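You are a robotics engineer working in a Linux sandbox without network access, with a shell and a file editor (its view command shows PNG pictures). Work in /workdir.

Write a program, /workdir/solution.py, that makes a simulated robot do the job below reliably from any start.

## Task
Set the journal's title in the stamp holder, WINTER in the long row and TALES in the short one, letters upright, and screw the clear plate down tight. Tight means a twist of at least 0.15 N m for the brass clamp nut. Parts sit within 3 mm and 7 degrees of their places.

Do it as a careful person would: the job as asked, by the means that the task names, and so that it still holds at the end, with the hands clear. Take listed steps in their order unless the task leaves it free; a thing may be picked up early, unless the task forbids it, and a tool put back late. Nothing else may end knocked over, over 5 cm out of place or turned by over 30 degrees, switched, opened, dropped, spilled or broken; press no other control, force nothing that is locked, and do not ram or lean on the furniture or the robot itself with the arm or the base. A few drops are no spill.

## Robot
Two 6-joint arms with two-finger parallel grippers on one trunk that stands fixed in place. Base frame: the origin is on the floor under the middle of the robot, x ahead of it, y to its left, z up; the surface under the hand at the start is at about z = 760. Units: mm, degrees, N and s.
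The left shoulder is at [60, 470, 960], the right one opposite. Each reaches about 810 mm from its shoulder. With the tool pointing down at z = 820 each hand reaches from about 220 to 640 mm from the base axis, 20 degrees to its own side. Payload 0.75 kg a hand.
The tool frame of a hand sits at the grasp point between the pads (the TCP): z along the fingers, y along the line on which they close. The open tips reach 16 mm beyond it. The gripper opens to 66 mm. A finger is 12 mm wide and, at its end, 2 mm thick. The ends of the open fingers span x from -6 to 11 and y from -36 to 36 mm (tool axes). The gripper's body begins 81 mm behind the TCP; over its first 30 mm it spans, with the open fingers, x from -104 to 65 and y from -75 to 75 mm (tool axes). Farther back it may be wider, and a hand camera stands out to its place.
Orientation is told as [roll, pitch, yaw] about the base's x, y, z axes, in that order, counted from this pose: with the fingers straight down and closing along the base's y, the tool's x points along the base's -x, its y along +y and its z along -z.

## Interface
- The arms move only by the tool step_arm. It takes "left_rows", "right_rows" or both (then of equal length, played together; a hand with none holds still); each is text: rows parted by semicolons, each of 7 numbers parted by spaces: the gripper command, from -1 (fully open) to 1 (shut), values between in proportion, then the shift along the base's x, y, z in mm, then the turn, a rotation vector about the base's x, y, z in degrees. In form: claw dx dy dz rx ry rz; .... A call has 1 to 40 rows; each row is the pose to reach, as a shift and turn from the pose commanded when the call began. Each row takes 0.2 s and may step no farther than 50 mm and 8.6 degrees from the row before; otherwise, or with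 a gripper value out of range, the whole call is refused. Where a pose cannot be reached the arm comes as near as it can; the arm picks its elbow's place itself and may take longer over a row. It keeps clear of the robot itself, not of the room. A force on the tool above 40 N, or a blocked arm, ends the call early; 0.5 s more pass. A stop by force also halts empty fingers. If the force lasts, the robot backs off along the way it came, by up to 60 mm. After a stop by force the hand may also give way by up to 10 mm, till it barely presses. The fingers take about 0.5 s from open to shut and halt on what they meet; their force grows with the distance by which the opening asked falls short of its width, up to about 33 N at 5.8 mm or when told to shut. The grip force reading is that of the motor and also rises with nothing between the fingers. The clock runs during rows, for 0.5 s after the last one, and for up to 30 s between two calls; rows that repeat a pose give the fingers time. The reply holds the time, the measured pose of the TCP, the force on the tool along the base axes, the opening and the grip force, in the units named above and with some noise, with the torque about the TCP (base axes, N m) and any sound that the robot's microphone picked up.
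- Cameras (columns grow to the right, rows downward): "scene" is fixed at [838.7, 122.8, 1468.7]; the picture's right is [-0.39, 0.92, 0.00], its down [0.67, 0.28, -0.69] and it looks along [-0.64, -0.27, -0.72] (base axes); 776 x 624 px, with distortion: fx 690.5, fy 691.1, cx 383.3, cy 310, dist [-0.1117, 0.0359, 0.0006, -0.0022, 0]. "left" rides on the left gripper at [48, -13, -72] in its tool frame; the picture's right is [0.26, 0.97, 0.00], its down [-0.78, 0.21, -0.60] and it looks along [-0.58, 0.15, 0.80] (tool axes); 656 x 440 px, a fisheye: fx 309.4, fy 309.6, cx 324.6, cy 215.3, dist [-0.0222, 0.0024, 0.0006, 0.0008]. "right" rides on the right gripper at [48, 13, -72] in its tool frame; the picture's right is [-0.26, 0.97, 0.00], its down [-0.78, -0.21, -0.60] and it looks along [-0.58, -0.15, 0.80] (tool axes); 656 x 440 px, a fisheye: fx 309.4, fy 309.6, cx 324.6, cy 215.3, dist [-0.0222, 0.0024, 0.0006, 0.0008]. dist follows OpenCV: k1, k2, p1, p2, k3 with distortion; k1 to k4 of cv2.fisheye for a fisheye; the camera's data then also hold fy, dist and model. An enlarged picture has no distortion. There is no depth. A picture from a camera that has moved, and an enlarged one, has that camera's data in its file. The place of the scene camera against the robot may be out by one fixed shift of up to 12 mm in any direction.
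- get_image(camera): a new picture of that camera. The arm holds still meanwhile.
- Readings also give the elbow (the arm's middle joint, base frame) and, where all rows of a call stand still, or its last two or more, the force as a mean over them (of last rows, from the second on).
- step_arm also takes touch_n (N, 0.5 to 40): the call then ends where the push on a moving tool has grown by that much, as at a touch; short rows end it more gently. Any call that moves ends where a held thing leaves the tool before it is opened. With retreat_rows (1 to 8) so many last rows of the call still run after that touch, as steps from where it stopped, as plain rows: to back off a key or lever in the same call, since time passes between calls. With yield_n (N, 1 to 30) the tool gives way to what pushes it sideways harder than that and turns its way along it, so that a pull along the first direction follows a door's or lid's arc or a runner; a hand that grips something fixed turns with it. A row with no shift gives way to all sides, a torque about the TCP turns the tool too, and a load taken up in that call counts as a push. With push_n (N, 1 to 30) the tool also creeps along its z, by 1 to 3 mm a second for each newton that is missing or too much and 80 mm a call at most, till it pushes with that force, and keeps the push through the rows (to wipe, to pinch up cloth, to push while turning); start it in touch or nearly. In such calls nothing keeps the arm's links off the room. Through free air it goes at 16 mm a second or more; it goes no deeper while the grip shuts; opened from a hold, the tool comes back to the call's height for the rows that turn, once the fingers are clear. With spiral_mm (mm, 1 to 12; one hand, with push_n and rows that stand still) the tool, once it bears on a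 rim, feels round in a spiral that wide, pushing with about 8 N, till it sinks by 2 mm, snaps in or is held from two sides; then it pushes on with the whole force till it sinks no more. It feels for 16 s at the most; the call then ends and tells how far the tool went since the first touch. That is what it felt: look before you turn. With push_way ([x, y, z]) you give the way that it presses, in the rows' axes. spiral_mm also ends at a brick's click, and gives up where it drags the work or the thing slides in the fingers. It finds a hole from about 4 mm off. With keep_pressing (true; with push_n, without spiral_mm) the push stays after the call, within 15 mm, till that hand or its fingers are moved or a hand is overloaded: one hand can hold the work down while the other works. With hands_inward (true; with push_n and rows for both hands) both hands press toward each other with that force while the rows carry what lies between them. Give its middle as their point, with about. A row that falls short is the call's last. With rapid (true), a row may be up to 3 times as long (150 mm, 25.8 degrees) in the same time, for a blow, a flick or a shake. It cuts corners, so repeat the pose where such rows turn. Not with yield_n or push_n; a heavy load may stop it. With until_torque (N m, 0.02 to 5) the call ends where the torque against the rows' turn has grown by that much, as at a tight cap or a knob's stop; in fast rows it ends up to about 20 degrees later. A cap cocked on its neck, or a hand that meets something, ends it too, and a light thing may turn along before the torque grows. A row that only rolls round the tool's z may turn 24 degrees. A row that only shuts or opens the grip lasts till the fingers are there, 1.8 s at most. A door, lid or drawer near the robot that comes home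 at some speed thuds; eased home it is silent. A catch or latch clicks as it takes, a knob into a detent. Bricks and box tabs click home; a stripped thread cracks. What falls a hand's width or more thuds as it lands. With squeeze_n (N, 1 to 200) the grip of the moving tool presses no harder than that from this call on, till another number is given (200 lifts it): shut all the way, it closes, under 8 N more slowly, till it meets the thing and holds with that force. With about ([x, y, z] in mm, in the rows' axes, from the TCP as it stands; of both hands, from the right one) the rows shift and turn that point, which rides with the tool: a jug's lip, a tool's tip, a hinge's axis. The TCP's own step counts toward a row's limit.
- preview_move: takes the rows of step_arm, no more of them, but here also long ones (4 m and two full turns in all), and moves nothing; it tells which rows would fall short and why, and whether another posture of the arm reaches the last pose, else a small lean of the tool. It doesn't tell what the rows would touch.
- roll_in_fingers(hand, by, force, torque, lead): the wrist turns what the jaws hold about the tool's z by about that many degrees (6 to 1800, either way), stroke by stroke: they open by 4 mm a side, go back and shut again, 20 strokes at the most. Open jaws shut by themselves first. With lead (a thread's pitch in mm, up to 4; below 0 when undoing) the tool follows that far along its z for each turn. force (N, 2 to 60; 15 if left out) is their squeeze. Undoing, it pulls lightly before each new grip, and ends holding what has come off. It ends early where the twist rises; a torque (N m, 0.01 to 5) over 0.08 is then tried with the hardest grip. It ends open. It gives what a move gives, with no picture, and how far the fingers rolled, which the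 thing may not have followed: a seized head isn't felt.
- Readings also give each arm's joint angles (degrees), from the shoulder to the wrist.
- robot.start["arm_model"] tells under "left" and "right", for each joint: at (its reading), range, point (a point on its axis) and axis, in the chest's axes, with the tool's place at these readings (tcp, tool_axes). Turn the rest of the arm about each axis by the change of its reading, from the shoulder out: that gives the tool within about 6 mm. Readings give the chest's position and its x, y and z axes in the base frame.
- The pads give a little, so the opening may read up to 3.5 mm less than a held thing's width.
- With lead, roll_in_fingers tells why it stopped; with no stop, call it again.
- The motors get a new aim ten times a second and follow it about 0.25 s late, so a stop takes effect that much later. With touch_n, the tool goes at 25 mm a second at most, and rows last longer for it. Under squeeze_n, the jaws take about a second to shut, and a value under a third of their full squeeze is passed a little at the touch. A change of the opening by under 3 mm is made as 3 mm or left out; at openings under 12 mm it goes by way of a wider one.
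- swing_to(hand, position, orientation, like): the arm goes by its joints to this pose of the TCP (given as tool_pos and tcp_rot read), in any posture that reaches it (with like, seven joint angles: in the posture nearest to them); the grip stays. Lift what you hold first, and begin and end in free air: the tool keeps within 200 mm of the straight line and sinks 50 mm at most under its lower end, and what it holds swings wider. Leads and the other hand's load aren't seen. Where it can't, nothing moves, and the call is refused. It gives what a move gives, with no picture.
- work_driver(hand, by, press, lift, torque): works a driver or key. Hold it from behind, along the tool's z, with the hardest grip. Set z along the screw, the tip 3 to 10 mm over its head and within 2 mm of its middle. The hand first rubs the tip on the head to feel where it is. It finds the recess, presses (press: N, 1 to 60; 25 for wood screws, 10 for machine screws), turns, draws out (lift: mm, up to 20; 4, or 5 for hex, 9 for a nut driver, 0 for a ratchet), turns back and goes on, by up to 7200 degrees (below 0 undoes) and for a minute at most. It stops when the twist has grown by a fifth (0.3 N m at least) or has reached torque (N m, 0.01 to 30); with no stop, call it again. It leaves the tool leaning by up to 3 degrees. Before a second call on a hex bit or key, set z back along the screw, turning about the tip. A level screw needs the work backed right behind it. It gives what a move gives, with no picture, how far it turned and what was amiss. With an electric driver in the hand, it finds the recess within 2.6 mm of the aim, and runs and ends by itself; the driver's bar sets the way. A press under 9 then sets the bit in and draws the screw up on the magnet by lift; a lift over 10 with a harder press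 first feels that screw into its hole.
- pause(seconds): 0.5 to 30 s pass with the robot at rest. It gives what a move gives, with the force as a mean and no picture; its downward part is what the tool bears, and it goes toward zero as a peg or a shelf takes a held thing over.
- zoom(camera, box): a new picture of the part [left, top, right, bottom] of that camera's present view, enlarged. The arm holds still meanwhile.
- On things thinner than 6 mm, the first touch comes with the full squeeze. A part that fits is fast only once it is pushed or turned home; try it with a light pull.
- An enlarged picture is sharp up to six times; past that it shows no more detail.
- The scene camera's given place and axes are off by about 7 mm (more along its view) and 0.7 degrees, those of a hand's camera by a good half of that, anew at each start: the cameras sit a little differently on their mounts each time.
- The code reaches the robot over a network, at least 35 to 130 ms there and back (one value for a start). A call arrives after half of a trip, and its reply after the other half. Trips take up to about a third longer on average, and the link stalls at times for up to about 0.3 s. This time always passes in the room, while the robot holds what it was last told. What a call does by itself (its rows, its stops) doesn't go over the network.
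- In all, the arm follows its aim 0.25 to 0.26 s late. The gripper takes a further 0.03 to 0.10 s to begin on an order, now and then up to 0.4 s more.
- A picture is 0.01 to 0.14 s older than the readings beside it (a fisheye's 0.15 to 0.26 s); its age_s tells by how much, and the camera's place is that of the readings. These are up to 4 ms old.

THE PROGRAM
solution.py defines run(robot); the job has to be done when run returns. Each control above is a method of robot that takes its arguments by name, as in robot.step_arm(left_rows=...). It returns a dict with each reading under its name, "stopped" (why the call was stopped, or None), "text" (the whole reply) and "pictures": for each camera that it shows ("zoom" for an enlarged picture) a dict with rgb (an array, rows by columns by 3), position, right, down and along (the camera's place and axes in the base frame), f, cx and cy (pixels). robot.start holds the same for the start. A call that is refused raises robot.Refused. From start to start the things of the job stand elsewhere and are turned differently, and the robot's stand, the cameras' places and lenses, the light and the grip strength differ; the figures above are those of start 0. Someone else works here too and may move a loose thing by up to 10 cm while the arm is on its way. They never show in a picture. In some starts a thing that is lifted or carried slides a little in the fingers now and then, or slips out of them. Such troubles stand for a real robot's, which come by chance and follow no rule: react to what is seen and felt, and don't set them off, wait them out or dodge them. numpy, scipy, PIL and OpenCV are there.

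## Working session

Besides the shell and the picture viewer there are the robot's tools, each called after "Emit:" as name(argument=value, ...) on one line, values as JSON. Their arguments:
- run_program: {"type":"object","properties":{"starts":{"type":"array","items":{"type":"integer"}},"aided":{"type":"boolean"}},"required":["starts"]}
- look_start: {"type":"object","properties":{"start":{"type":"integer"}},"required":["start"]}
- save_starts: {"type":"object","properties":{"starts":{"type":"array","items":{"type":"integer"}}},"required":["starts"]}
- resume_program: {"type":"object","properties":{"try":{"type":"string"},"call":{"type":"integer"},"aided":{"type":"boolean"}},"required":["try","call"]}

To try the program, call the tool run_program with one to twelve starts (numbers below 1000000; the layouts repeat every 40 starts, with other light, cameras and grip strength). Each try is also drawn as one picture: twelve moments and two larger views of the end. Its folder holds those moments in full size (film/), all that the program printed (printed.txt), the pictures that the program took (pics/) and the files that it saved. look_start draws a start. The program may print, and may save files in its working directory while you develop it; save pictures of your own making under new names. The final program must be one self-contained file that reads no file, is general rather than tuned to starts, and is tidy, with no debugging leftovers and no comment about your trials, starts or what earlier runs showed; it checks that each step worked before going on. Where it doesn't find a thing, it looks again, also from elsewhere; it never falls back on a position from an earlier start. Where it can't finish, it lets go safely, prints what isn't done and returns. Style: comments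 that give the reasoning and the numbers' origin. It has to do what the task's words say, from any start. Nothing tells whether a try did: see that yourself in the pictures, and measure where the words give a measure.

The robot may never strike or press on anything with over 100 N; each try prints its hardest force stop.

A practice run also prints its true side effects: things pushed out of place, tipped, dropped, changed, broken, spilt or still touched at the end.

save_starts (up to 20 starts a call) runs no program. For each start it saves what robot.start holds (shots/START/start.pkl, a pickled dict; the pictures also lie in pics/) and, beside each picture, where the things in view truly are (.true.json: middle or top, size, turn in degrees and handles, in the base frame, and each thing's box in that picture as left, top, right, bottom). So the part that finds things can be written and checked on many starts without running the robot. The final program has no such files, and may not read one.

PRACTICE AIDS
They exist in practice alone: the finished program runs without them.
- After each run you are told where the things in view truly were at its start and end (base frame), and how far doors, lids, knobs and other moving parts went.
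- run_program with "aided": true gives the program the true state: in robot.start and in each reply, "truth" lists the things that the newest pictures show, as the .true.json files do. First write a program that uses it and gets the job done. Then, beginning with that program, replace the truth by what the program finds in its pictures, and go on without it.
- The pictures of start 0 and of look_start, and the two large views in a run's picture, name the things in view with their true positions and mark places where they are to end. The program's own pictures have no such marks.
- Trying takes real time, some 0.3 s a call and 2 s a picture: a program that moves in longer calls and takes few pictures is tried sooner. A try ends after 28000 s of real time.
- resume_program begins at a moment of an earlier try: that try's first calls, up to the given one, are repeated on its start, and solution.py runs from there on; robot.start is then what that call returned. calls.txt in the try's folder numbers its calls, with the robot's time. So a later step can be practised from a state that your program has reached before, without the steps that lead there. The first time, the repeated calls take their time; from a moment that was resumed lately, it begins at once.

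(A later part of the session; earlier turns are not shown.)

View /workdir/dev/p.png

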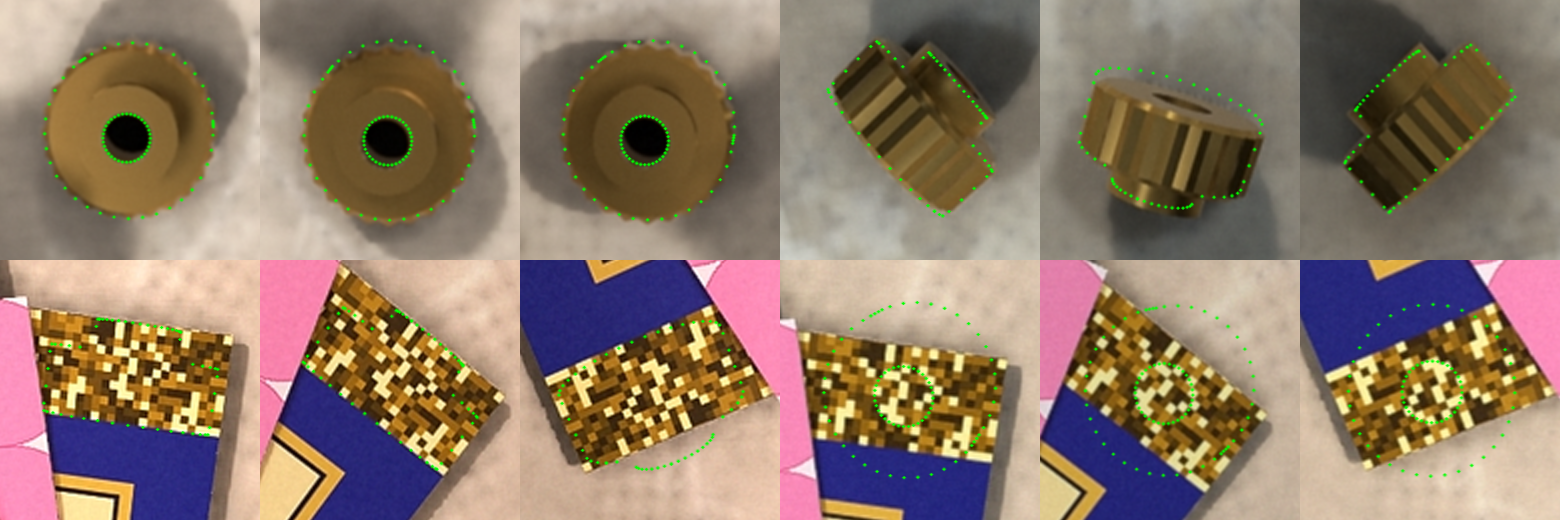

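```bash
cd /workdir; ls; ls src dev | head -150; wc -l src/*.py
```

```text
dev
pics
runs
shots
solution.py
src
start0
dev:
arm.pkl
base.py
blob.pkl
build.py
e1.py
e10.py
e11.py
e12.py
e2.py
e3.py
e4.py
e5.py
e6.py
e7.py
e8.py
e9.py
ed.py
f_job_old.py
final.py
full.py
g.pkl
glyph.pkl
h.py
h2.pkl
h3.pkl
h4.pkl
held.pkl
hold.pkl
kin0.py
lab.pkl
lab.py
lib.py
m0.png
m1.png
m2.png
m3.png
mont.py
names.py
p.png
p1.png
patch.pkl
plot.py
res.py
solution_036.py
solution_037.py
src_034
src_037
survey.py
t.py
t2.py
t3.py
t_a.py
t_a2.py
t_aim.py
t_arm.py
t_b.py
t_bundle.py
t_c.py
t_c3.py
t_c4.py
t_c5.py
t_cal1.py
t_cal2.py
t_e.py
t_f1.py
t_f2.py
t_fr.py
t_g.py
t_glyph0.py
t_glyph1.py
t_h2.py
t_h3.py
t_h4.py
t_hc.py
t_hf.py
t_hl.py
t_holder.py
t_hr.py
t_id.py
t_id2.py
t_ih.py
t_ih2.py
t_ih3.py
t_lab.py
t_ly.py
t_n.py
t_n2.py
t_n3.py
t_n4.py
t_n5.py
t_n6.py
t_n7.py
t_off.py
t_pa.py
t_pl.py
t_plan.py
t_reg.py
t_scale.py
t_scat.py
t_st.py
t_tq.py
util.py
vis.py
zs.py

src:
a_base.py
b_view.py
c1_labels.py
c2_holder.py
c3_parts.py
d_arm.py
e_plan.py
f_job.py
   97 src/a_base.py
  236 src/b_view.py
  230 src/c1_labels.py
  129 src/c2_holder.py
  134 src/c3_parts.py
  389 src/d_arm.py
  161 src/e_plan.py
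  643 src/f_job.py
 2019 total
```

```bash
cd /workdir; cat src/a_base.py src/c3_parts.py src/e_plan.py
```

```text
"""Set WINTER / TALES in the stamp holder and screw the clear plate down.

The arms' readings are out by several degrees, so both arms first calibrate
themselves on pictures of the table. From then on everything is measured with
the hand cameras, right before it is touched. Lengths are in mm, angles in
degrees, and a pose is a 4 x 4 matrix in the base frame.
"""
import contextlib
import copy
import functools
import itertools

import cv2
import numpy as np
from scipy.optimize import least_squares
from scipy.spatial.transform import Rotation

TABLE = 760.0                       # height of the table, from the task


class Trouble(Exception):
    """A step did not work out; the message says what was seen or felt."""


# ---------------------------------------------------------------- geometry

def turn(vector):
    return Rotation.from_rotvec(np.radians(vector)).as_matrix()


def turn_of(rotation):
    return np.degrees(Rotation.from_matrix(rotation).as_rotvec())


def about(axis, angle):
    """Rotation about the x (0), y (1) or z (2) axis."""
    i, j = (axis + 1) % 3, (axis + 2) % 3
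    rotation = np.eye(3)
    rotation[i, i] = rotation[j, j] = np.cos(np.radians(angle))
    rotation[j, i] = np.sin(np.radians(angle))
    rotation[i, j] = -rotation[j, i]
    return rotation


def pose(position=(0, 0, 0), rotation=np.eye(3)):
    matrix = np.eye(4)
    matrix[:3, :3], matrix[:3, 3] = rotation, position
    return matrix


def flat(x, y, z, yaw):
    return pose((x, y, z), about(2, yaw))


def raised(frame, height):
    return pose((0, 0, height)) @ frame


def inverse(frame):
    return pose(-frame[:3, :3].T @ frame[:3, 3], frame[:3, :3].T)


def at(frame, points):
    return np.asarray(points, float) @ frame[:3, :3].T + frame[:3, 3]


def length(vector):
    return np.linalg.norm(vector, axis=-1)


def unit(vector):
    return vector / (length(vector)[..., None] + 1e-12)


def angle_of(y, x):
    return np.degrees(np.arctan2(y, x))


def arc_of(cosine):
    return np.degrees(np.arccos(np.clip(cosine, -1, 1)))


def yaw_of(frame):
    return angle_of(frame[1, 0], frame[0, 0])


def wrapped(angle, period=360):
    return (angle + period / 2) % period - period / 2


def apart(a, b):
    """Distance of two poses, as seen from above."""
    return length(a[:2, 3] - b[:2, 3])


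def corners(xs, ys, zs):
    return np.array(list(itertools.product(xs, ys, zs)), float)
# ---------------------------------------------------------------- rack, plate and nuts

# Each has its frame in the middle of its top, x along its length. Sizes as measured.
RACK = corners((-88, 88), (-66, 66), (-16, 0))
PLATE = corners((-90, 90), (-27, 27), (-6, 0))
CIRCLE = np.array([about(2, angle)[:, 0] for angle in range(0, 360, 10)])
NUT_THICK, LEAD = 14.0, 1.0         # the nut's height, and the pitch of its thread
NUT, NUT_HEAD, NUT_HUB = (np.vstack([radius * CIRCLE - (0, 0, depth) for depth in depths]) for radius, *depths
                          in [(11.7, 0, NUT_THICK), (12, 0.5, 9.7), (6, 9.7, NUT_THICK)])
TOP_BORE, HUB_BORE = ring(4.3 * CIRCLE, 0, LIGHT, 1), ring(3.3 * CIRCLE - (0, 0, NUT_THICK), 0, LIGHT, 1)
NUT_TOP = np.vstack([TOP_BORE, ring(11.8 * CIRCLE - (0, 0, 1), 1, YELLOW, 3)])


def find_rack(views, stamps):
    """The wooden slab round which most stamps stand."""
    middle = np.median([frame[:3, 3] for frame in stamps], 0)
    grid, maps, _ = plan_view(views, middle, 180, 2.0, TABLE + 16)
    frame, _ = best_match(grid, [np.clip(maps[WARM], 0, 0.35)], lambda x, y: [within(x, y, 88, 66)],
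                          104, range(0, 180, 3))
    frame, share, _ = fit(views, frame, lambda view, frame: outline(view, frame, RACK, WARM, step=3),
                          (4, 4, 0.1, 0.01, 0.01, 3), (5, 3, 1.5), [at(stamp, STAMP) for stamp in stamps])
    return frame if share > 0.5 else None


def plate_edges(view, frame):
    return outline(view, frame, PLATE, TINT, -1, 2)


def find_plate(views):
    """The plate, on the ribs of its board or flat on the table, by the step in tint round it."""
    def pattern(x, y):
        return np.gradient(cv2.GaussianBlur(np.float32(~within(x, y, 90, 27)), (0, 0), 0.8))

    fits = []
    for height in (TABLE + 19, TABLE + 3):
        grid, maps, _ = plan_view(views, (400, -300), 330, 2.0, height)
        # Stronger steps count no more than the plate's own, of 0.03 a cell.
        slopes = np.clip(np.gradient(maps[RED]), -0.03, 0.03)
        frame, _ = best_match(grid, slopes, pattern, 96, range(0, 180, 2), cv2.TM_CCORR)
        fits.append(fit(views, raised(frame, 3), plate_edges, (4, 4, 4, 0.1, 0.1, 3), (5, 3, 1.5, 0.7)))
    frame, share, _ = max(fits, key=lambda result: result[1])
    return frame if share > 0.5 else None


def held_plate(view, expected):
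    """The pose of the plate in the fingers, or None: against a glaring table it is not to be seen.

    Between the pads it can only slide in their plane and swing about their line.
    """
    def model(view, frame):
        return np.vstack([outline(view, frame, PLATE, channel, -1, 2) for channel in (TINT, LIGHT)])

    pinch = view.tool @ pose(PINCH)
    guesses = [pinch @ pose((x, 0, z), about(1, swing)) @ inverse(pinch) @ expected
               for x in (0, -6, 6, -12, 12) for z in (0, 4) for swing in (0, -5, 5, -10, 10)]
    fits = [fit([view], guess, model, (4, 0.7, 2, 0.5, 3, 0.7), (4, 2, 1, 0.7)) for guess in guesses]
    frame, share, _ = max(fits, key=lambda result: result[2])
    NOTE("held plate", share, inverse(expected) @ frame)
    return frame if share > 0.6 else None


def nut_pose(middle, yaw, tilt):
    """The pose of a nut by the middle of its head; tilt is 90 on its rim and 180 upside down."""
    return pose(middle, about(2, yaw) @ about(1, tilt)) @ pose((0, 0, 5))


def nut_top(view, frame):
    """The bore and the knurled rim of the top, which show even between the fingers."""
    return NUT_TOP


def nut_outline(view, frame):
    """The silhouette of head and hub, and the end of the bore that faces the camera."""
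    facing = unit(at(inverse(frame), view.eye))[2]
    rows = [] if abs(facing) < 0.4 else [TOP_BORE if facing > 0 else HUB_BORE]
    for part, other in ((NUT_HEAD, NUT_HUB), (NUT_HUB, NUT_HEAD)):
        edges = outline(view, frame, part, YELLOW, step=2)
        covered = sample(view.mask([at(frame, other)], 3), view.pixels(at(frame, edges[None, :, :3])))
        rows.append(edges[covered[0] == 0])
    return np.vstack(rows)


def brass_in(view):
    """Roughly where the things of brass in a view are, as (None, pose, merit)."""
    found, scale = [], view.f / (view.eye[2] - TABLE)
    brass = cv2.GaussianBlur(view.channels[YELLOW], (0, 0), 0.7 * scale) > view.arm.cast[YELLOW] + 0.2
    for pixels in view.blobs(brass, 150 * scale ** 2):
        # A nut fills most of the disc of its spread. Its size, 2.7 in truth, tells its distance.
        if len(pixels) > np.pi * pixels.var(0).sum():
            middle, size = ink_moments(view.on_level(pixels, TABLE + 9))
            found.append((None, pose(view.eye + (middle - view.eye) * min(2.7 / size, 1)), len(pixels)))
    return found


def locate_nut(views, near):
    """The pose of the nut that views from several sides show near a place, any way up; or None."""
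    weights, pulls = [], []
    for view in views:
        for _, spot, _ in sorted(brass_in(view), key=lambda found: apart(found[1], near))[:1]:
            # Along the line of sight one view tells little.
            sight = unit(spot[:3, 3] - view.eye)
            weights.append(np.eye(3) - 0.99 * np.outer(sight, sight))
            pulls.append(weights[-1] @ spot[:3, 3])
    if not weights:
        return None
    middle = np.linalg.solve(sum(weights), sum(pulls))
    ways = [(0, 0), (0, 180)] + [(yaw, 90) for yaw in range(0, 360, 30)]
    fits = [fit(views, nut_pose(middle, *way), nut_outline, (6, 6, 6, 8, 8, 0.1), (4, 2, 1, 0.6)) for way in ways]
    frame, share, count = max(fits, key=lambda result: result[1])
    NOTE("locate nut", frame, share, count, np.array([result[1] for result in fits]))
    if share < 0.5 or count < 50:
        return None
    return raised(frame, max(0, TABLE - at(frame, np.vstack([NUT_HEAD, NUT_HUB]))[:, 2].min()))


def merged(sightings, spacing):
    """One (letter, pose) per thing: the best sighting, at the mean place of those near it."""
    things = []
    for letter, frame, _ in sorted(sightings, key=lambda sighting: -sighting[2]):
        if all(apart(frame, other) > spacing for _, other in things):
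            places = [other[:3, 3] for name, other, _ in sightings
                      if name == letter and apart(frame, other) < 6]
            things.append((letter, pose(np.mean(places, 0), frame[:3, :3])))
    return things


def open_table(views):
    """Points of the table, each with its distance from anything that is not bare table."""
    grid, maps, seen = plan_view(views, (400, -100), 300, 2.0, TABLE)
    light, warm, red = (cv2.medianBlur(values, 5) for values in maps)
    # Shadows take less than 1 off the light; the robot's own stand is darker.
    bare = seen & (light > -1) & (abs(warm) < 0.2) & (abs(red) < 0.12)
    room = 2.0 * cv2.distanceTransform(np.pad(np.uint8(bare), 1), cv2.DIST_L2, 5)[1:-1, 1:-1]
    return grid[::8, ::8].reshape(-1, 3), room[::8, ::8].ravel()
# ---------------------------------------------------------------- planning

class Obstacles:
    """Bodies taken as upright boxes that stand on the table.

    A pose that clears them can be reached from straight above.
    """

    def __init__(self, bodies):
        boxes = [cv2.minAreaRect(body[:, :2].astype(np.float32)) for body in bodies]
        self.boxes = [(flat(*middle, body[:, 2].max(), yaw), np.divide(size, 2))
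                      for body, (middle, size, yaw) in zip(bodies, boxes)]

    def gaps(self, points):
        gaps = np.full(len(points), 99.0)
        for frame, half in self.boxes:
            x, y, z = ((points - frame[:3, 3]) @ frame[:3, :3]).T
            gaps = np.minimum(gaps, np.maximum(np.maximum(abs(x) - half[0], abs(y) - half[1]), z))
        return gaps

    def clearance(self, tool, opening):
        points = at(tool, hand_points(opening))
        points = points[points[:, 2] < TABLE + STUD_TOP + 15]
        return min(self.gaps(points).min(initial=99), points[:, 2].min(initial=9999) - TABLE)


class Grasp:
    """How a hand holds a thing: the tool's pose in the thing's frame, and the width held."""

    def __init__(self, tool, width):
        self.tool, self.width, self.opening = tool, width, min(width + 9, WIDE_OPEN)


def pinches(depth, width, sides, leans, above=np.eye(3)):
    """Grasps that far under a thing's top, with the hand turned and leaning about the closing line."""
    hands = [above @ about(2, side) @ about(1, lean) @ FINGERS_DOWN for side in sides for lean in leans]
    return [Grasp(pose((0, 0, -depth), hand) @ pose(-PINCH), width) for hand in hands]


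# A stamp is pinched 13 mm under its top, so the tips end 11 mm over the holder's rails.
# Only a grip on its front and back leaves room for its neighbours in the row. Leaning
# adds reach, and at 45 degrees the same grip serves a lying and a standing stamp.
# One that lies close to something is taken near its foot, or by its ends.
SIDES, LEVEL = (0, 180, 90, 270), (75, 90, 105, -75, -90, -105)
POCKET_GRASPS = pinches(13, 14, (0, 180), (0, -15, 15, 30))
RAISING_GRASPS = pinches(13, 14, SIDES, [45])
STAMP_GRASPS = (pinches(13, 14, SIDES, (0, -15, 15, -30, 30, 60, 120, -120) + LEVEL) + RAISING_GRASPS
                + pinches(29, 14, SIDES, LEVEL)
                + pinches(21, 42, (90, 270), (0, -15, 15, -30, 30), about(1, -90)))
PLATE_DEPTH, NUT_DEPTH, FETCHING_DEPTH, STUD_DEPTH = 9.0, 9.5, 7.0, 12.0
PLATE_GRASPS = pinches(PLATE_DEPTH, 54, (0, 180), (0, 15, -15, 30, -30))
NUT_GRASP, = pinches(NUT_DEPTH, 23.5, [0], [0])
# A nut that has fallen over is righted like a stamp, by a quarter turn at a time.
RIGHTING_GRASPS = pinches(FETCHING_DEPTH, 23.5, (0, 180), (45, -45))
FETCHING_GRASPS = (pinches(FETCHING_DEPTH, 23.5, (0, 180), (0, 15, -15, 30, 135, -135) + LEVEL)
                   + RIGHTING_GRASPS)
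STUD_GRASPS = pinches(STUD_DEPTH, 6, range(0, 360, 30), (15, -15, 30, -30))
STROKE = 320.0                      # the last joint's sweep
TIGHT = 0.15                        # N m, from the task


def effort(arm, grasp, frame, obstacles):
    """How awkward a grasp is with the thing at that pose; infinite if it can't be done."""
    tool = frame @ grasp.tool
    lean = arc_of(-tool[2, 2])
    if lean > 47 or not arm.reaches(tool):
        return np.inf
    room = obstacles.clearance(tool, grasp.opening)
    if room < 3:
        return np.inf
    return 0.2 * lean + 1.5 * max(0, 9 - room) + 0.5 * arm.stretch(tool) + 0.1 * grasp.width


def cheapest(options):
    """The least costly of some (cost, ...) tuples, or None if none is possible."""
    best = min(options, key=lambda option: option[0], default=(np.inf,))
    return best if best[0] < np.inf else None


class Planner:
    """Chooses the next move of one stamp, as (cost, arm, grasp, goal pose).

    Only the right arm reaches the holder, and only with the stamp upright and held by
    its front and back. Other stamps go there by way of free spots on the table.
    """

    def __init__(self, arms, obstacles, table):
        self.arms, self.obstacles, self.table = arms, obstacles, table

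    def rests(self, upright):
        """Poses on free table, at the spots that are least out of reach for both arms."""
        points, room = self.table
        points = points[np.minimum(room, self.obstacles.gaps(points)) > (26 if upright else 36)]
        # Nearer than 266 mm the robot's stand is in the way of a turned hand.
        awkward = (np.max([length(points - arm.shoulder) for arm in self.arms], 0)
                   + 3 * np.maximum(0, 266 - points[:, 0]))
        spots = []
        for point in points[np.argsort(awkward)]:
            if len(spots) < 50 and all(length(point - spot) > 30 for spot in spots):
                spots.append(point)
        return [flat(x, y, TABLE + 42, yaw) if upright else lying(x, y, TABLE + 7, yaw)
                for x, y, _ in spots for yaw in range(0, 360, 30)]

    def move(self, frame, goals, onward, grasps=STAMP_GRASPS):
        """The best move from a pose to one of some goals; onward(goal) is the cost from there."""
        later = functools.cache(lambda index: onward(goals[index]))
        starts = [(effort(arm, grasp, frame, self.obstacles), arm, grasp)
                  for arm in self.arms for grasp in grasps]
        best = (np.inf,)
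        for cost, arm, grasp in sorted(starts, key=lambda start: start[0]):
            for index, goal in enumerate(goals):
                # Of equally good goals the first is taken.
                total = cost + 0.01 * index
                if total < best[0]:
                    total += effort(arm, grasp, goal, self.obstacles)
                if total < best[0] and total + later(index) < best[0]:
                    best = total + later(index), arm, grasp, goal
        return cheapest([best])

    def last_move(self, goal):
        """A function that gives the best single move from any pose to that goal."""
        arm = self.arms[1]
        ends = [(effort(arm, grasp, goal, self.obstacles), grasp) for grasp in POCKET_GRASPS]
        return lambda frame: cheapest((cost + effort(arm, grasp, frame, self.obstacles), arm, grasp, goal)
                                      for cost, grasp in ends if cost < np.inf)

    def to_pocket(self, frame, pocket):
        return self.last_move(pocket)(frame)

    def toward_pocket(self, frame, pocket):
        last = self.last_move(pocket)
        return self.move(frame, self.rests(True), lambda rest: (last(rest) or [np.inf])[0])

    def stand_up(self, frame):
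        def taking(rest):
            # Its letter is yet to be read, so either pair of sides may be the one to hold.
            return np.mean([min(30, *(effort(self.arms[1], grasp, rest @ flat(0, 0, 0, yaw), self.obstacles)
                                      for grasp in POCKET_GRASPS)) for yaw in (0, 90)])

        def standing_up(rest):
            return min(effort(arm, grasp, rest, self.obstacles) + 5 * (arm is self.arms[0])
                       for arm in self.arms for grasp in RAISING_GRASPS)

        return self.move(frame, self.rests(True), taking) or self.move(frame, self.rests(False), standing_up)

    def fetch_nut(self, frame):
        """A nut's move, followed by its present pose turned about its axis to suit the grasp."""
        def moving(tilt, height, onward):
            rests = [nut_pose((*rest[:2, 3], TABLE + height), yaw_of(rest), tilt) for rest in self.rests(True)]
            starts = [frame @ flat(0, 0, 0, spin) for spin in range(0, 360, 30)]
            moves = [self.move(start, rests, onward, FETCHING_GRASPS) for start in starts]
            return cheapest(move + (start,) for move, start in zip(moves, starts) if move)

        def taking(rest):
            return effort(self.arms[1], NUT_GRASP, rest, self.obstacles)

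        def righting(rest):
            return min(effort(self.arms[1], grasp, rest, self.obstacles) for grasp in RIGHTING_GRASPS)

        # The head's middle is 9 mm high if the nut is upright, and 12 mm if on its rim.
        return moving(0, 9, taking) or moving(90, 12, righting)
```

```bash
cd /workdir; sed -n 1,330p src/f_job.py
```

```text
# ---------------------------------------------------------------- the job

class Stamp:
    """A stamp as last seen; the letter of a lying one is not known."""

    def __init__(self, letter, frame):
        self.letter, self.frame = letter, frame

    def is_at(self, letter, goal):
        """In its pocket a stamp has no play to speak of; caught on the rim it is 14 mm too high."""
        period = 180 if letter in TURNABLE else 360
        return (self.letter == letter and apart(self.frame, goal) < 4.5
                and self.frame[2, 3] < goal[2, 3] + 7
                and abs(wrapped(yaw_of(self.frame) - yaw_of(goal), period)) < 6)

    def stands_in(self, holder):
        return self.letter is not None and within(*at(inverse(holder), self.frame[:3, 3])[:2], 62, 34)


def stamps_in(views):
    return [Stamp(*thing) for thing in merged([found for view in views for found in standing_stamps(view)], 14)]


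class Job:
    """What is known of the things on the table, and the steps of the work."""

    def __init__(self, robot):
        self.arms = self.left, self.right = Arm(robot, "left"), Arm(robot, "right")
        self.holder = self.rack = self.plate = self.table = self.working = None
        self.stamps, self.nuts, self.surveys = [], [], 0
        self.drawn = False                              # whether the holder has been drawn nearer
        self.covered = False                            # whether the plate is on the holder
        self.load = None                                # the grasp on what is held, and places for it
        self.seated = set()                             # the studs whose nut has met the plate
        self.twists = {}                                # the twist that each stud's nut has last borne

    # ------------------------------------------------------------ looking

    def use(self, arm):
        """The arms share the middle of the table, so the idle one keeps to its side."""
        if self.working not in (None, arm):
            self.working.park()
        self.working = arm
        return arm

    def look_at(self, arm, point, distance, heading, box=WIDE):
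        """A view of a point, with the heading nearest to that one which can be reached."""
        headings = heading + np.array([0, 30, -30, 60, -60, 90, -90, 120, -120, 150, -150, 180])
        tool = next(arm.vantages(np.asarray(point, float), distance, headings), None)
        if tool is None:
            return []
        self.use(arm).travel(tool)
        return [arm.look(box)]

    def scan(self):
        """Views of all the table within reach, from other places and sides each time."""
        views = []
        for arm in self.arms:
            arm.opening, side = WIDE_OPEN, np.sign(arm.shoulder[1])
            for row, x in enumerate((300, 420, 540)):
                line = np.arange(-560, 270, 160) + 80 * ((row + self.surveys) % 2)
                for y in line[(side * line > -100) & (line < 270)][::(-1) ** row]:
                    heading = 90 * abs((len(views) + self.surveys) % 6 - 3) - 135
                    views += self.look_at(arm, (x, y, TABLE + 30), 230, heading)
        self.surveys += 1
        return views

    def survey(self):
        """Takes stock of everything afresh."""
        views = self.scan()
        if self.table is None and calibrate(self.arms, views) > 1:
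            raise Trouble("the hand cameras' pictures do not agree on the table")
        self.table = open_table(views)
        self.find_stamps(views)
        spotted = spot_holder(views, (430, -170), 230)[0]
        self.find_holder(holder_under(self.stamps), self.holder, spotted, spotted @ flat(0, 0, 0, 180))
        self.plate = None if self.covered else find_plate(views)
        self.nuts = []
        # What seems to be higher up than a nut can lie is in truth larger than one.
        brass = [found for view in views for found in brass_in(view) if found[1][2, 3] < TABLE + 95]
        for _, spot in merged(brass, 20):
            self.find_nut(spot)

    def find_stamps(self, views):
        self.stamps = stamps_in(views)
        frames = [stamp.frame for stamp in self.stamps]
        for _, frame in merged([found for view in views for found in lying_stamps(view, frames)], 10):
            self.stamps.append(Stamp(None, frame))
        # From this far heights are good to a few mm only, so take the nearest that can be.
        for stamp in self.stamps:
            height = stamp.frame[2, 3] - TABLE
            if stamp.letter or height < 12:
                stamp.frame = raised(stamp.frame, min(0, 48 - height) if stamp.letter else 7 - height)
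        if self.rack is None and frames:
            self.rack = find_rack(views, frames)

    def find_holder(self, *guesses):
        """Measures the holder from close by, and reads what is set in it."""
        for frame in (guess for guess in guesses if guess is not None):
            self.right.opening = WIDE_OPEN
            views = [view for heading in (0, 90, -90)
                     for view in self.look_at(self.right, at(frame, (0, 0, RAILS + 12)), 165, heading)]
            self.stamps = ([stamp for stamp in self.stamps if not stamp.stands_in(frame)]
                           + [stamp for stamp in stamps_in(views) if stamp.stands_in(frame)])
            title = self.title_in(frame)
            found = fit_holder(views, frame, 4, title if len(title) > BY_CHANCE else [], [])
            if found is not None:
                self.holder, self.covered = found, is_covered(views, found)
                return
        raise Trouble("the stamp holder was not found")

    def find_nut(self, near):
        """Looks at a place from three sides, and takes a loose nut that is there into stock."""
        for arm in (self.right, self.left):
            arm.opening = WIDE_OPEN
            views = [view for heading in (0, 120, -120) for view in self.look_at(arm, near[:3, 3], 175, heading)]
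            if views:
                break
        nut = locate_nut(views, near)
        if nut is not None and all(apart(nut, other) > 10 for other in self.nuts):
            studs = [self.holder @ pose((x, 0, 0)) for x in (-STUD_X, STUD_X)]
            if is_lying(nut) or all(apart(nut, stud) > 10 for stud in studs):
                self.nuts.append(nut)

    def title_in(self, holder):
        """The part of the title that is set, if the holder has that pose."""
        return [(letter, x, y) for letter, x, y in TITLE
                if self.covered or any(apart(holder @ pose((x, y, 0)), stamp.frame) < 6
                                       for stamp in self.stamps if stamp.letter == letter)]

    def follow_holder(self, views, covers=()):
        """Brings the holder's pose up to date, as it gives way a little to every touch."""
        found = fit_holder(views, self.holder, 3, self.title_in(self.holder), covers)
        if found is None:
            raise Trouble("the holder is not where it was")
        self.holder = found

    def obstacles(self, *others):
        """Everything known on the table, but for the things at those poses."""
        things = ([(stamp.frame, STAMP) for stamp in self.stamps] + [(nut, NUT) for nut in self.nuts]
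                  + [(self.holder, part) for part in HOLDER] + [(self.rack, RACK), (self.plate, PLATE)])
        return Obstacles([at(frame, body) for frame, body in things
                          if frame is not None and not any(frame is other for other in others)])

    # ------------------------------------------------------------ handling

    def reach_down(self, arm, goal, depth):
        """Brings the open fingers down round a thing, whose top the tips pass by that depth."""
        arm.settle(raised(goal, depth + 8), tolerance=1.2)
        # A stretched arm may bounce as if it had met something, but seldom twice.
        if arm.lower(goal, 6) > 4 and arm.lower(goal, 3) > 4:
            raise Trouble("the fingers met something on their way down")

    def grip_on(self, arm, frame, grasp, depth):
        arm.grip(grasp.opening)
        self.reach_down(arm, frame @ grasp.tool, depth)
        self.shut(arm, grasp)

    def shut(self, arm, grasp):
        arm.grip(0)
        # The pads give, so the opening reads up to 3.5 mm short.
        if not -3.5 < arm.width - grasp.width < 2:
            raise Trouble(f"the fingers shut to {arm.width:.0f} mm, not to {grasp.width:.0f}")

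    def take(self, arm, frame, grasp, depth, rests):
        """Picks up a thing and returns its pose in the hand; rests are places for it in need."""
        self.grip_on(arm, frame, grasp, depth)
        along = at(inverse(arm.tool) @ frame @ grasp.tool, PINCH) - PINCH
        self.load = grasp, rests
        arm.glide((raised(arm.aim, 22), 4))
        return pose(along * (1, 0, 1)) @ inverse(grasp.tool)

    def let_go(self, arm, opening):
        arm.grip(opening)
        self.load = None
        arm.glide((raised(arm.aim, 18), 4), (raised(arm.aim, 36), 8))

    def draw_holder(self):
        """Draws the holder nearer by a stud if an upright hand can't work that stud's nut.

        The holder follows by about half the stud's way and turns by 0.4 degrees a mm,
        so 50 mm keep it well inside the task's 5 cm and 30 degrees.
        """
        arm = self.right
        stud = max((self.holder @ pose((x, 0, STUD_TOP)) for x in (-STUD_X, STUD_X)),
                   key=lambda stud: length(stud[:3, 3] - arm.shoulder))
        inward = (arm.shoulder - stud[:3, 3]) * (1, 1, 0)
        if self.drawn or length(inward) < UPRIGHT_REACH + 5:
            return
        across = self.holder[:3, 1] * (self.holder[:3, 1] @ inward)
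        way = pose(min(length(inward) - UPRIGHT_REACH, 50) * unit(inward + 0.5 * across))
        obstacles = self.obstacles(self.holder)
        swept = at(way @ self.holder, filled(HOLDER[0], 8))
        if any(Obstacles([at(stamp.frame, STAMP)]).gaps(swept).min() < 5
               for stamp in self.stamps if not stamp.stands_in(self.holder)):
            return
        choice = cheapest((sum(effort(arm, grasp, end, obstacles) for end in (stud, way @ stud)), grasp)
                          for grasp in STUD_GRASPS)
        if choice is None:
            raise Trouble("the holder is out of reach")
        grasp = choice[1]
        self.use(arm).travel(raised(stud @ grasp.tool, 40))
        self.grip_on(arm, stud, grasp, STUD_DEPTH)
        self.drawn, self.holder = True, None
        arm.glide((way @ arm.aim, 2))
        self.let_go(arm, grasp.opening + 8)
        self.survey()

    # ------------------------------------------------------------ the letters

    def pockets(self):
        return [(letter, self.holder @ pose((x, y, TYPE_HIGH))) for letter, x, y in TITLE]

    def next_move(self):
        """The simplest move that brings the title on, as (stamp, move); None when it is set."""
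        pockets = self.pockets()
        loose = [stamp for stamp in self.stamps if not any(stamp.is_at(*pocket) for pocket in pockets)]
        empty = [pocket for pocket in pockets if not any(stamp.is_at(*pocket) for stamp in self.stamps)]
        if not empty:
            return None
        wanted = [(stamp, goal) for letter, goal in empty for stamp in loose if stamp.letter == letter]

        def planner(stamp):
            return Planner(self.arms, self.obstacles(stamp.frame), self.table)

        def is_free(goal, stamp):
            return self.obstacles(stamp.frame, self.holder).gaps(at(goal, [(0, 0, -30)]))[0] > 7

        direct = ((stamp, planner(stamp).to_pocket(stamp.frame, goal))
                  for stamp, goal in wanted if is_free(goal, stamp))
        # One that stands wrongly in the holder also goes by way of the table.
        indirect = ((stamp, planner(stamp).toward_pocket(stamp.frame, goal)) for stamp, goal in wanted
                    if not planner(stamp).to_pocket(stamp.frame, goal) or apart(stamp.frame, self.holder) < 70)
        unread = ((stamp, planner(stamp).stand_up(stamp.frame)) for stamp in loose if stamp.letter is None)
        for stamp, move in itertools.chain(direct, indirect, unread):
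            if move:
                return stamp, move
        raise Trouble("no stamp was found, or could be reached, for " + " ".join(letter for letter, _ in empty))

    def sight(self, stamp, arm, near):
        """Brings up to date the pose of a stamp that should be near a pose.

        The hand looks from where it is, unless the stamp is lying, then from two other sides.
        """
        others = [other.frame for other in self.stamps if other is not stamp and other.letter]
        heading = yaw_of(arm.aim) + 180
        middle = middle_of(near) if is_lying(near) else near[:3, 3]
        for turned in (0, 120) if is_lying(near) else (None, 0, 120):
            views = ([arm.look(CLOSE)] if turned is None
                     else self.look_at(arm, middle, 160, heading + turned, CLOSE))
            for view in views:
                for letter, frame, _ in lying_stamps(view, others) if is_lying(near) else standing_stamps(view):
                    if apart(frame, near) < 9:
                        stamp.letter, stamp.frame = letter, frame
                        return
        raise Trouble(f"a stamp ({stamp.letter or 'lying'}) is not where it should be")

    def move_stamp(self, stamp, arm, grasp, goal):
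        """Makes a planned move, unless a close look speaks against it; returns whether it did."""
        letter, planned = stamp.letter, stamp.frame
        hover = raised(planned @ grasp.tool, 65 if is_lying(planned) else 42)
        self.use(arm).opening = 50
        arm.travel(hover)
        self.sight(stamp, arm, planned)
        if arm.aim is not hover:
            arm.travel(hover)
        if letter and letter in TURNABLE and abs(wrapped(yaw_of(stamp.frame) - yaw_of(planned))) > 90:
            stamp.frame = stamp.frame @ flat(0, 0, 0, 180)
        if (stamp.letter != letter or length(turn_of(planned[:3, :3].T @ stamp.frame[:3, :3])) > 8
                or any(stamp.is_at(*pocket) for pocket in self.pockets())):
            return False
        self.stamps.remove(stamp)
        planner = Planner(self.arms, self.obstacles(), self.table)
        held = self.take(arm, stamp.frame, grasp, 13, planner.rests(not is_lying(planned)) + [stamp.frame])
        if apart(goal, self.holder) < 60:
            goal = self.insert(arm, held, inverse(self.holder) @ goal)
        else:
            self.set_down(arm, held, goal, not is_lying(goal))
        self.let_go(arm, grasp.opening)
        stamp.frame = goal
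        self.stamps.append(stamp)
        if not is_lying(goal):
            self.sight(stamp, arm, goal)
        return True

    def in_hand(self, view, held):
        frame = held_stamp(view, view.tool @ held)
        if frame is None:
            raise Trouble("the stamp's label is not to be seen in the fingers")
        return inverse(view.tool) @ frame

    def set_down(self, arm, held, rest, labelled):
        """Puts the held thing on the table; a label on its top tells if it has slid in the fingers."""
        # A touch too high up may mean that it has slid since it was looked at.
        for _ in range(2):
            arm.travel(raised(rest @ inverse(held), 30))
            if labelled:
                # A hand that leans back sees the label too much aslant; touch has to do then.
                with contextlib.suppress(Trouble):
                    held = self.in_hand(arm.look(CLOSE), held)
            goal = rest @ inverse(held)
            arm.glide((raised(goal, 22), 4), (raised(goal, 12), 4))
            if arm.lower(raised(goal, -10), 3) < 17:
                return
        raise Trouble("the hand or its load met something above the table")

    def insert(self, arm, held, place):
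        """Puts the held stamp down to the floor of a pocket; returns the pocket's pose."""
        # One slanting view is least sure along the row, so the last tries aim a little to either side.
        for aside in (0, 0, 1.3, -1.3):
            # From here the foot clears the set stamps by 16 mm, even if it has slid.
            arm.travel(raised(self.holder @ place @ inverse(held), 58))
            view = arm.look(CLOSE)
            held = self.in_hand(view, held)
            NOTE("held", held)
            self.follow_holder([view], [at(view.tool @ held, STAMP)])
            goal, foot = self.holder @ place @ pose((aside, 0, 0)) @ inverse(held), at(held, (0, 0, -42))
            # The gap to a neighbour is 3 mm; the pocket's rim is RAILS - FLOOR above the goal.
            arm.settle(raised(goal, 49), foot, 1.5)
            if arm.lower(raised(goal, RAILS - FLOOR + 12), 7) < 3:
                arm.settle(raised(goal, RAILS - FLOOR + 6), foot)
                left = arm.lower(goal)
                # The rubber foot is narrower than the wood, which may catch on the rim.
                for radius in (1.5, 2.2, 3):
                    if 4 < left < RAILS - FLOOR - 2.5:
                        arm.stir(radius)
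                        left = arm.lower(goal)
                        NOTE("stir", radius, left)
                if left < 6:
                    return self.holder @ place
```

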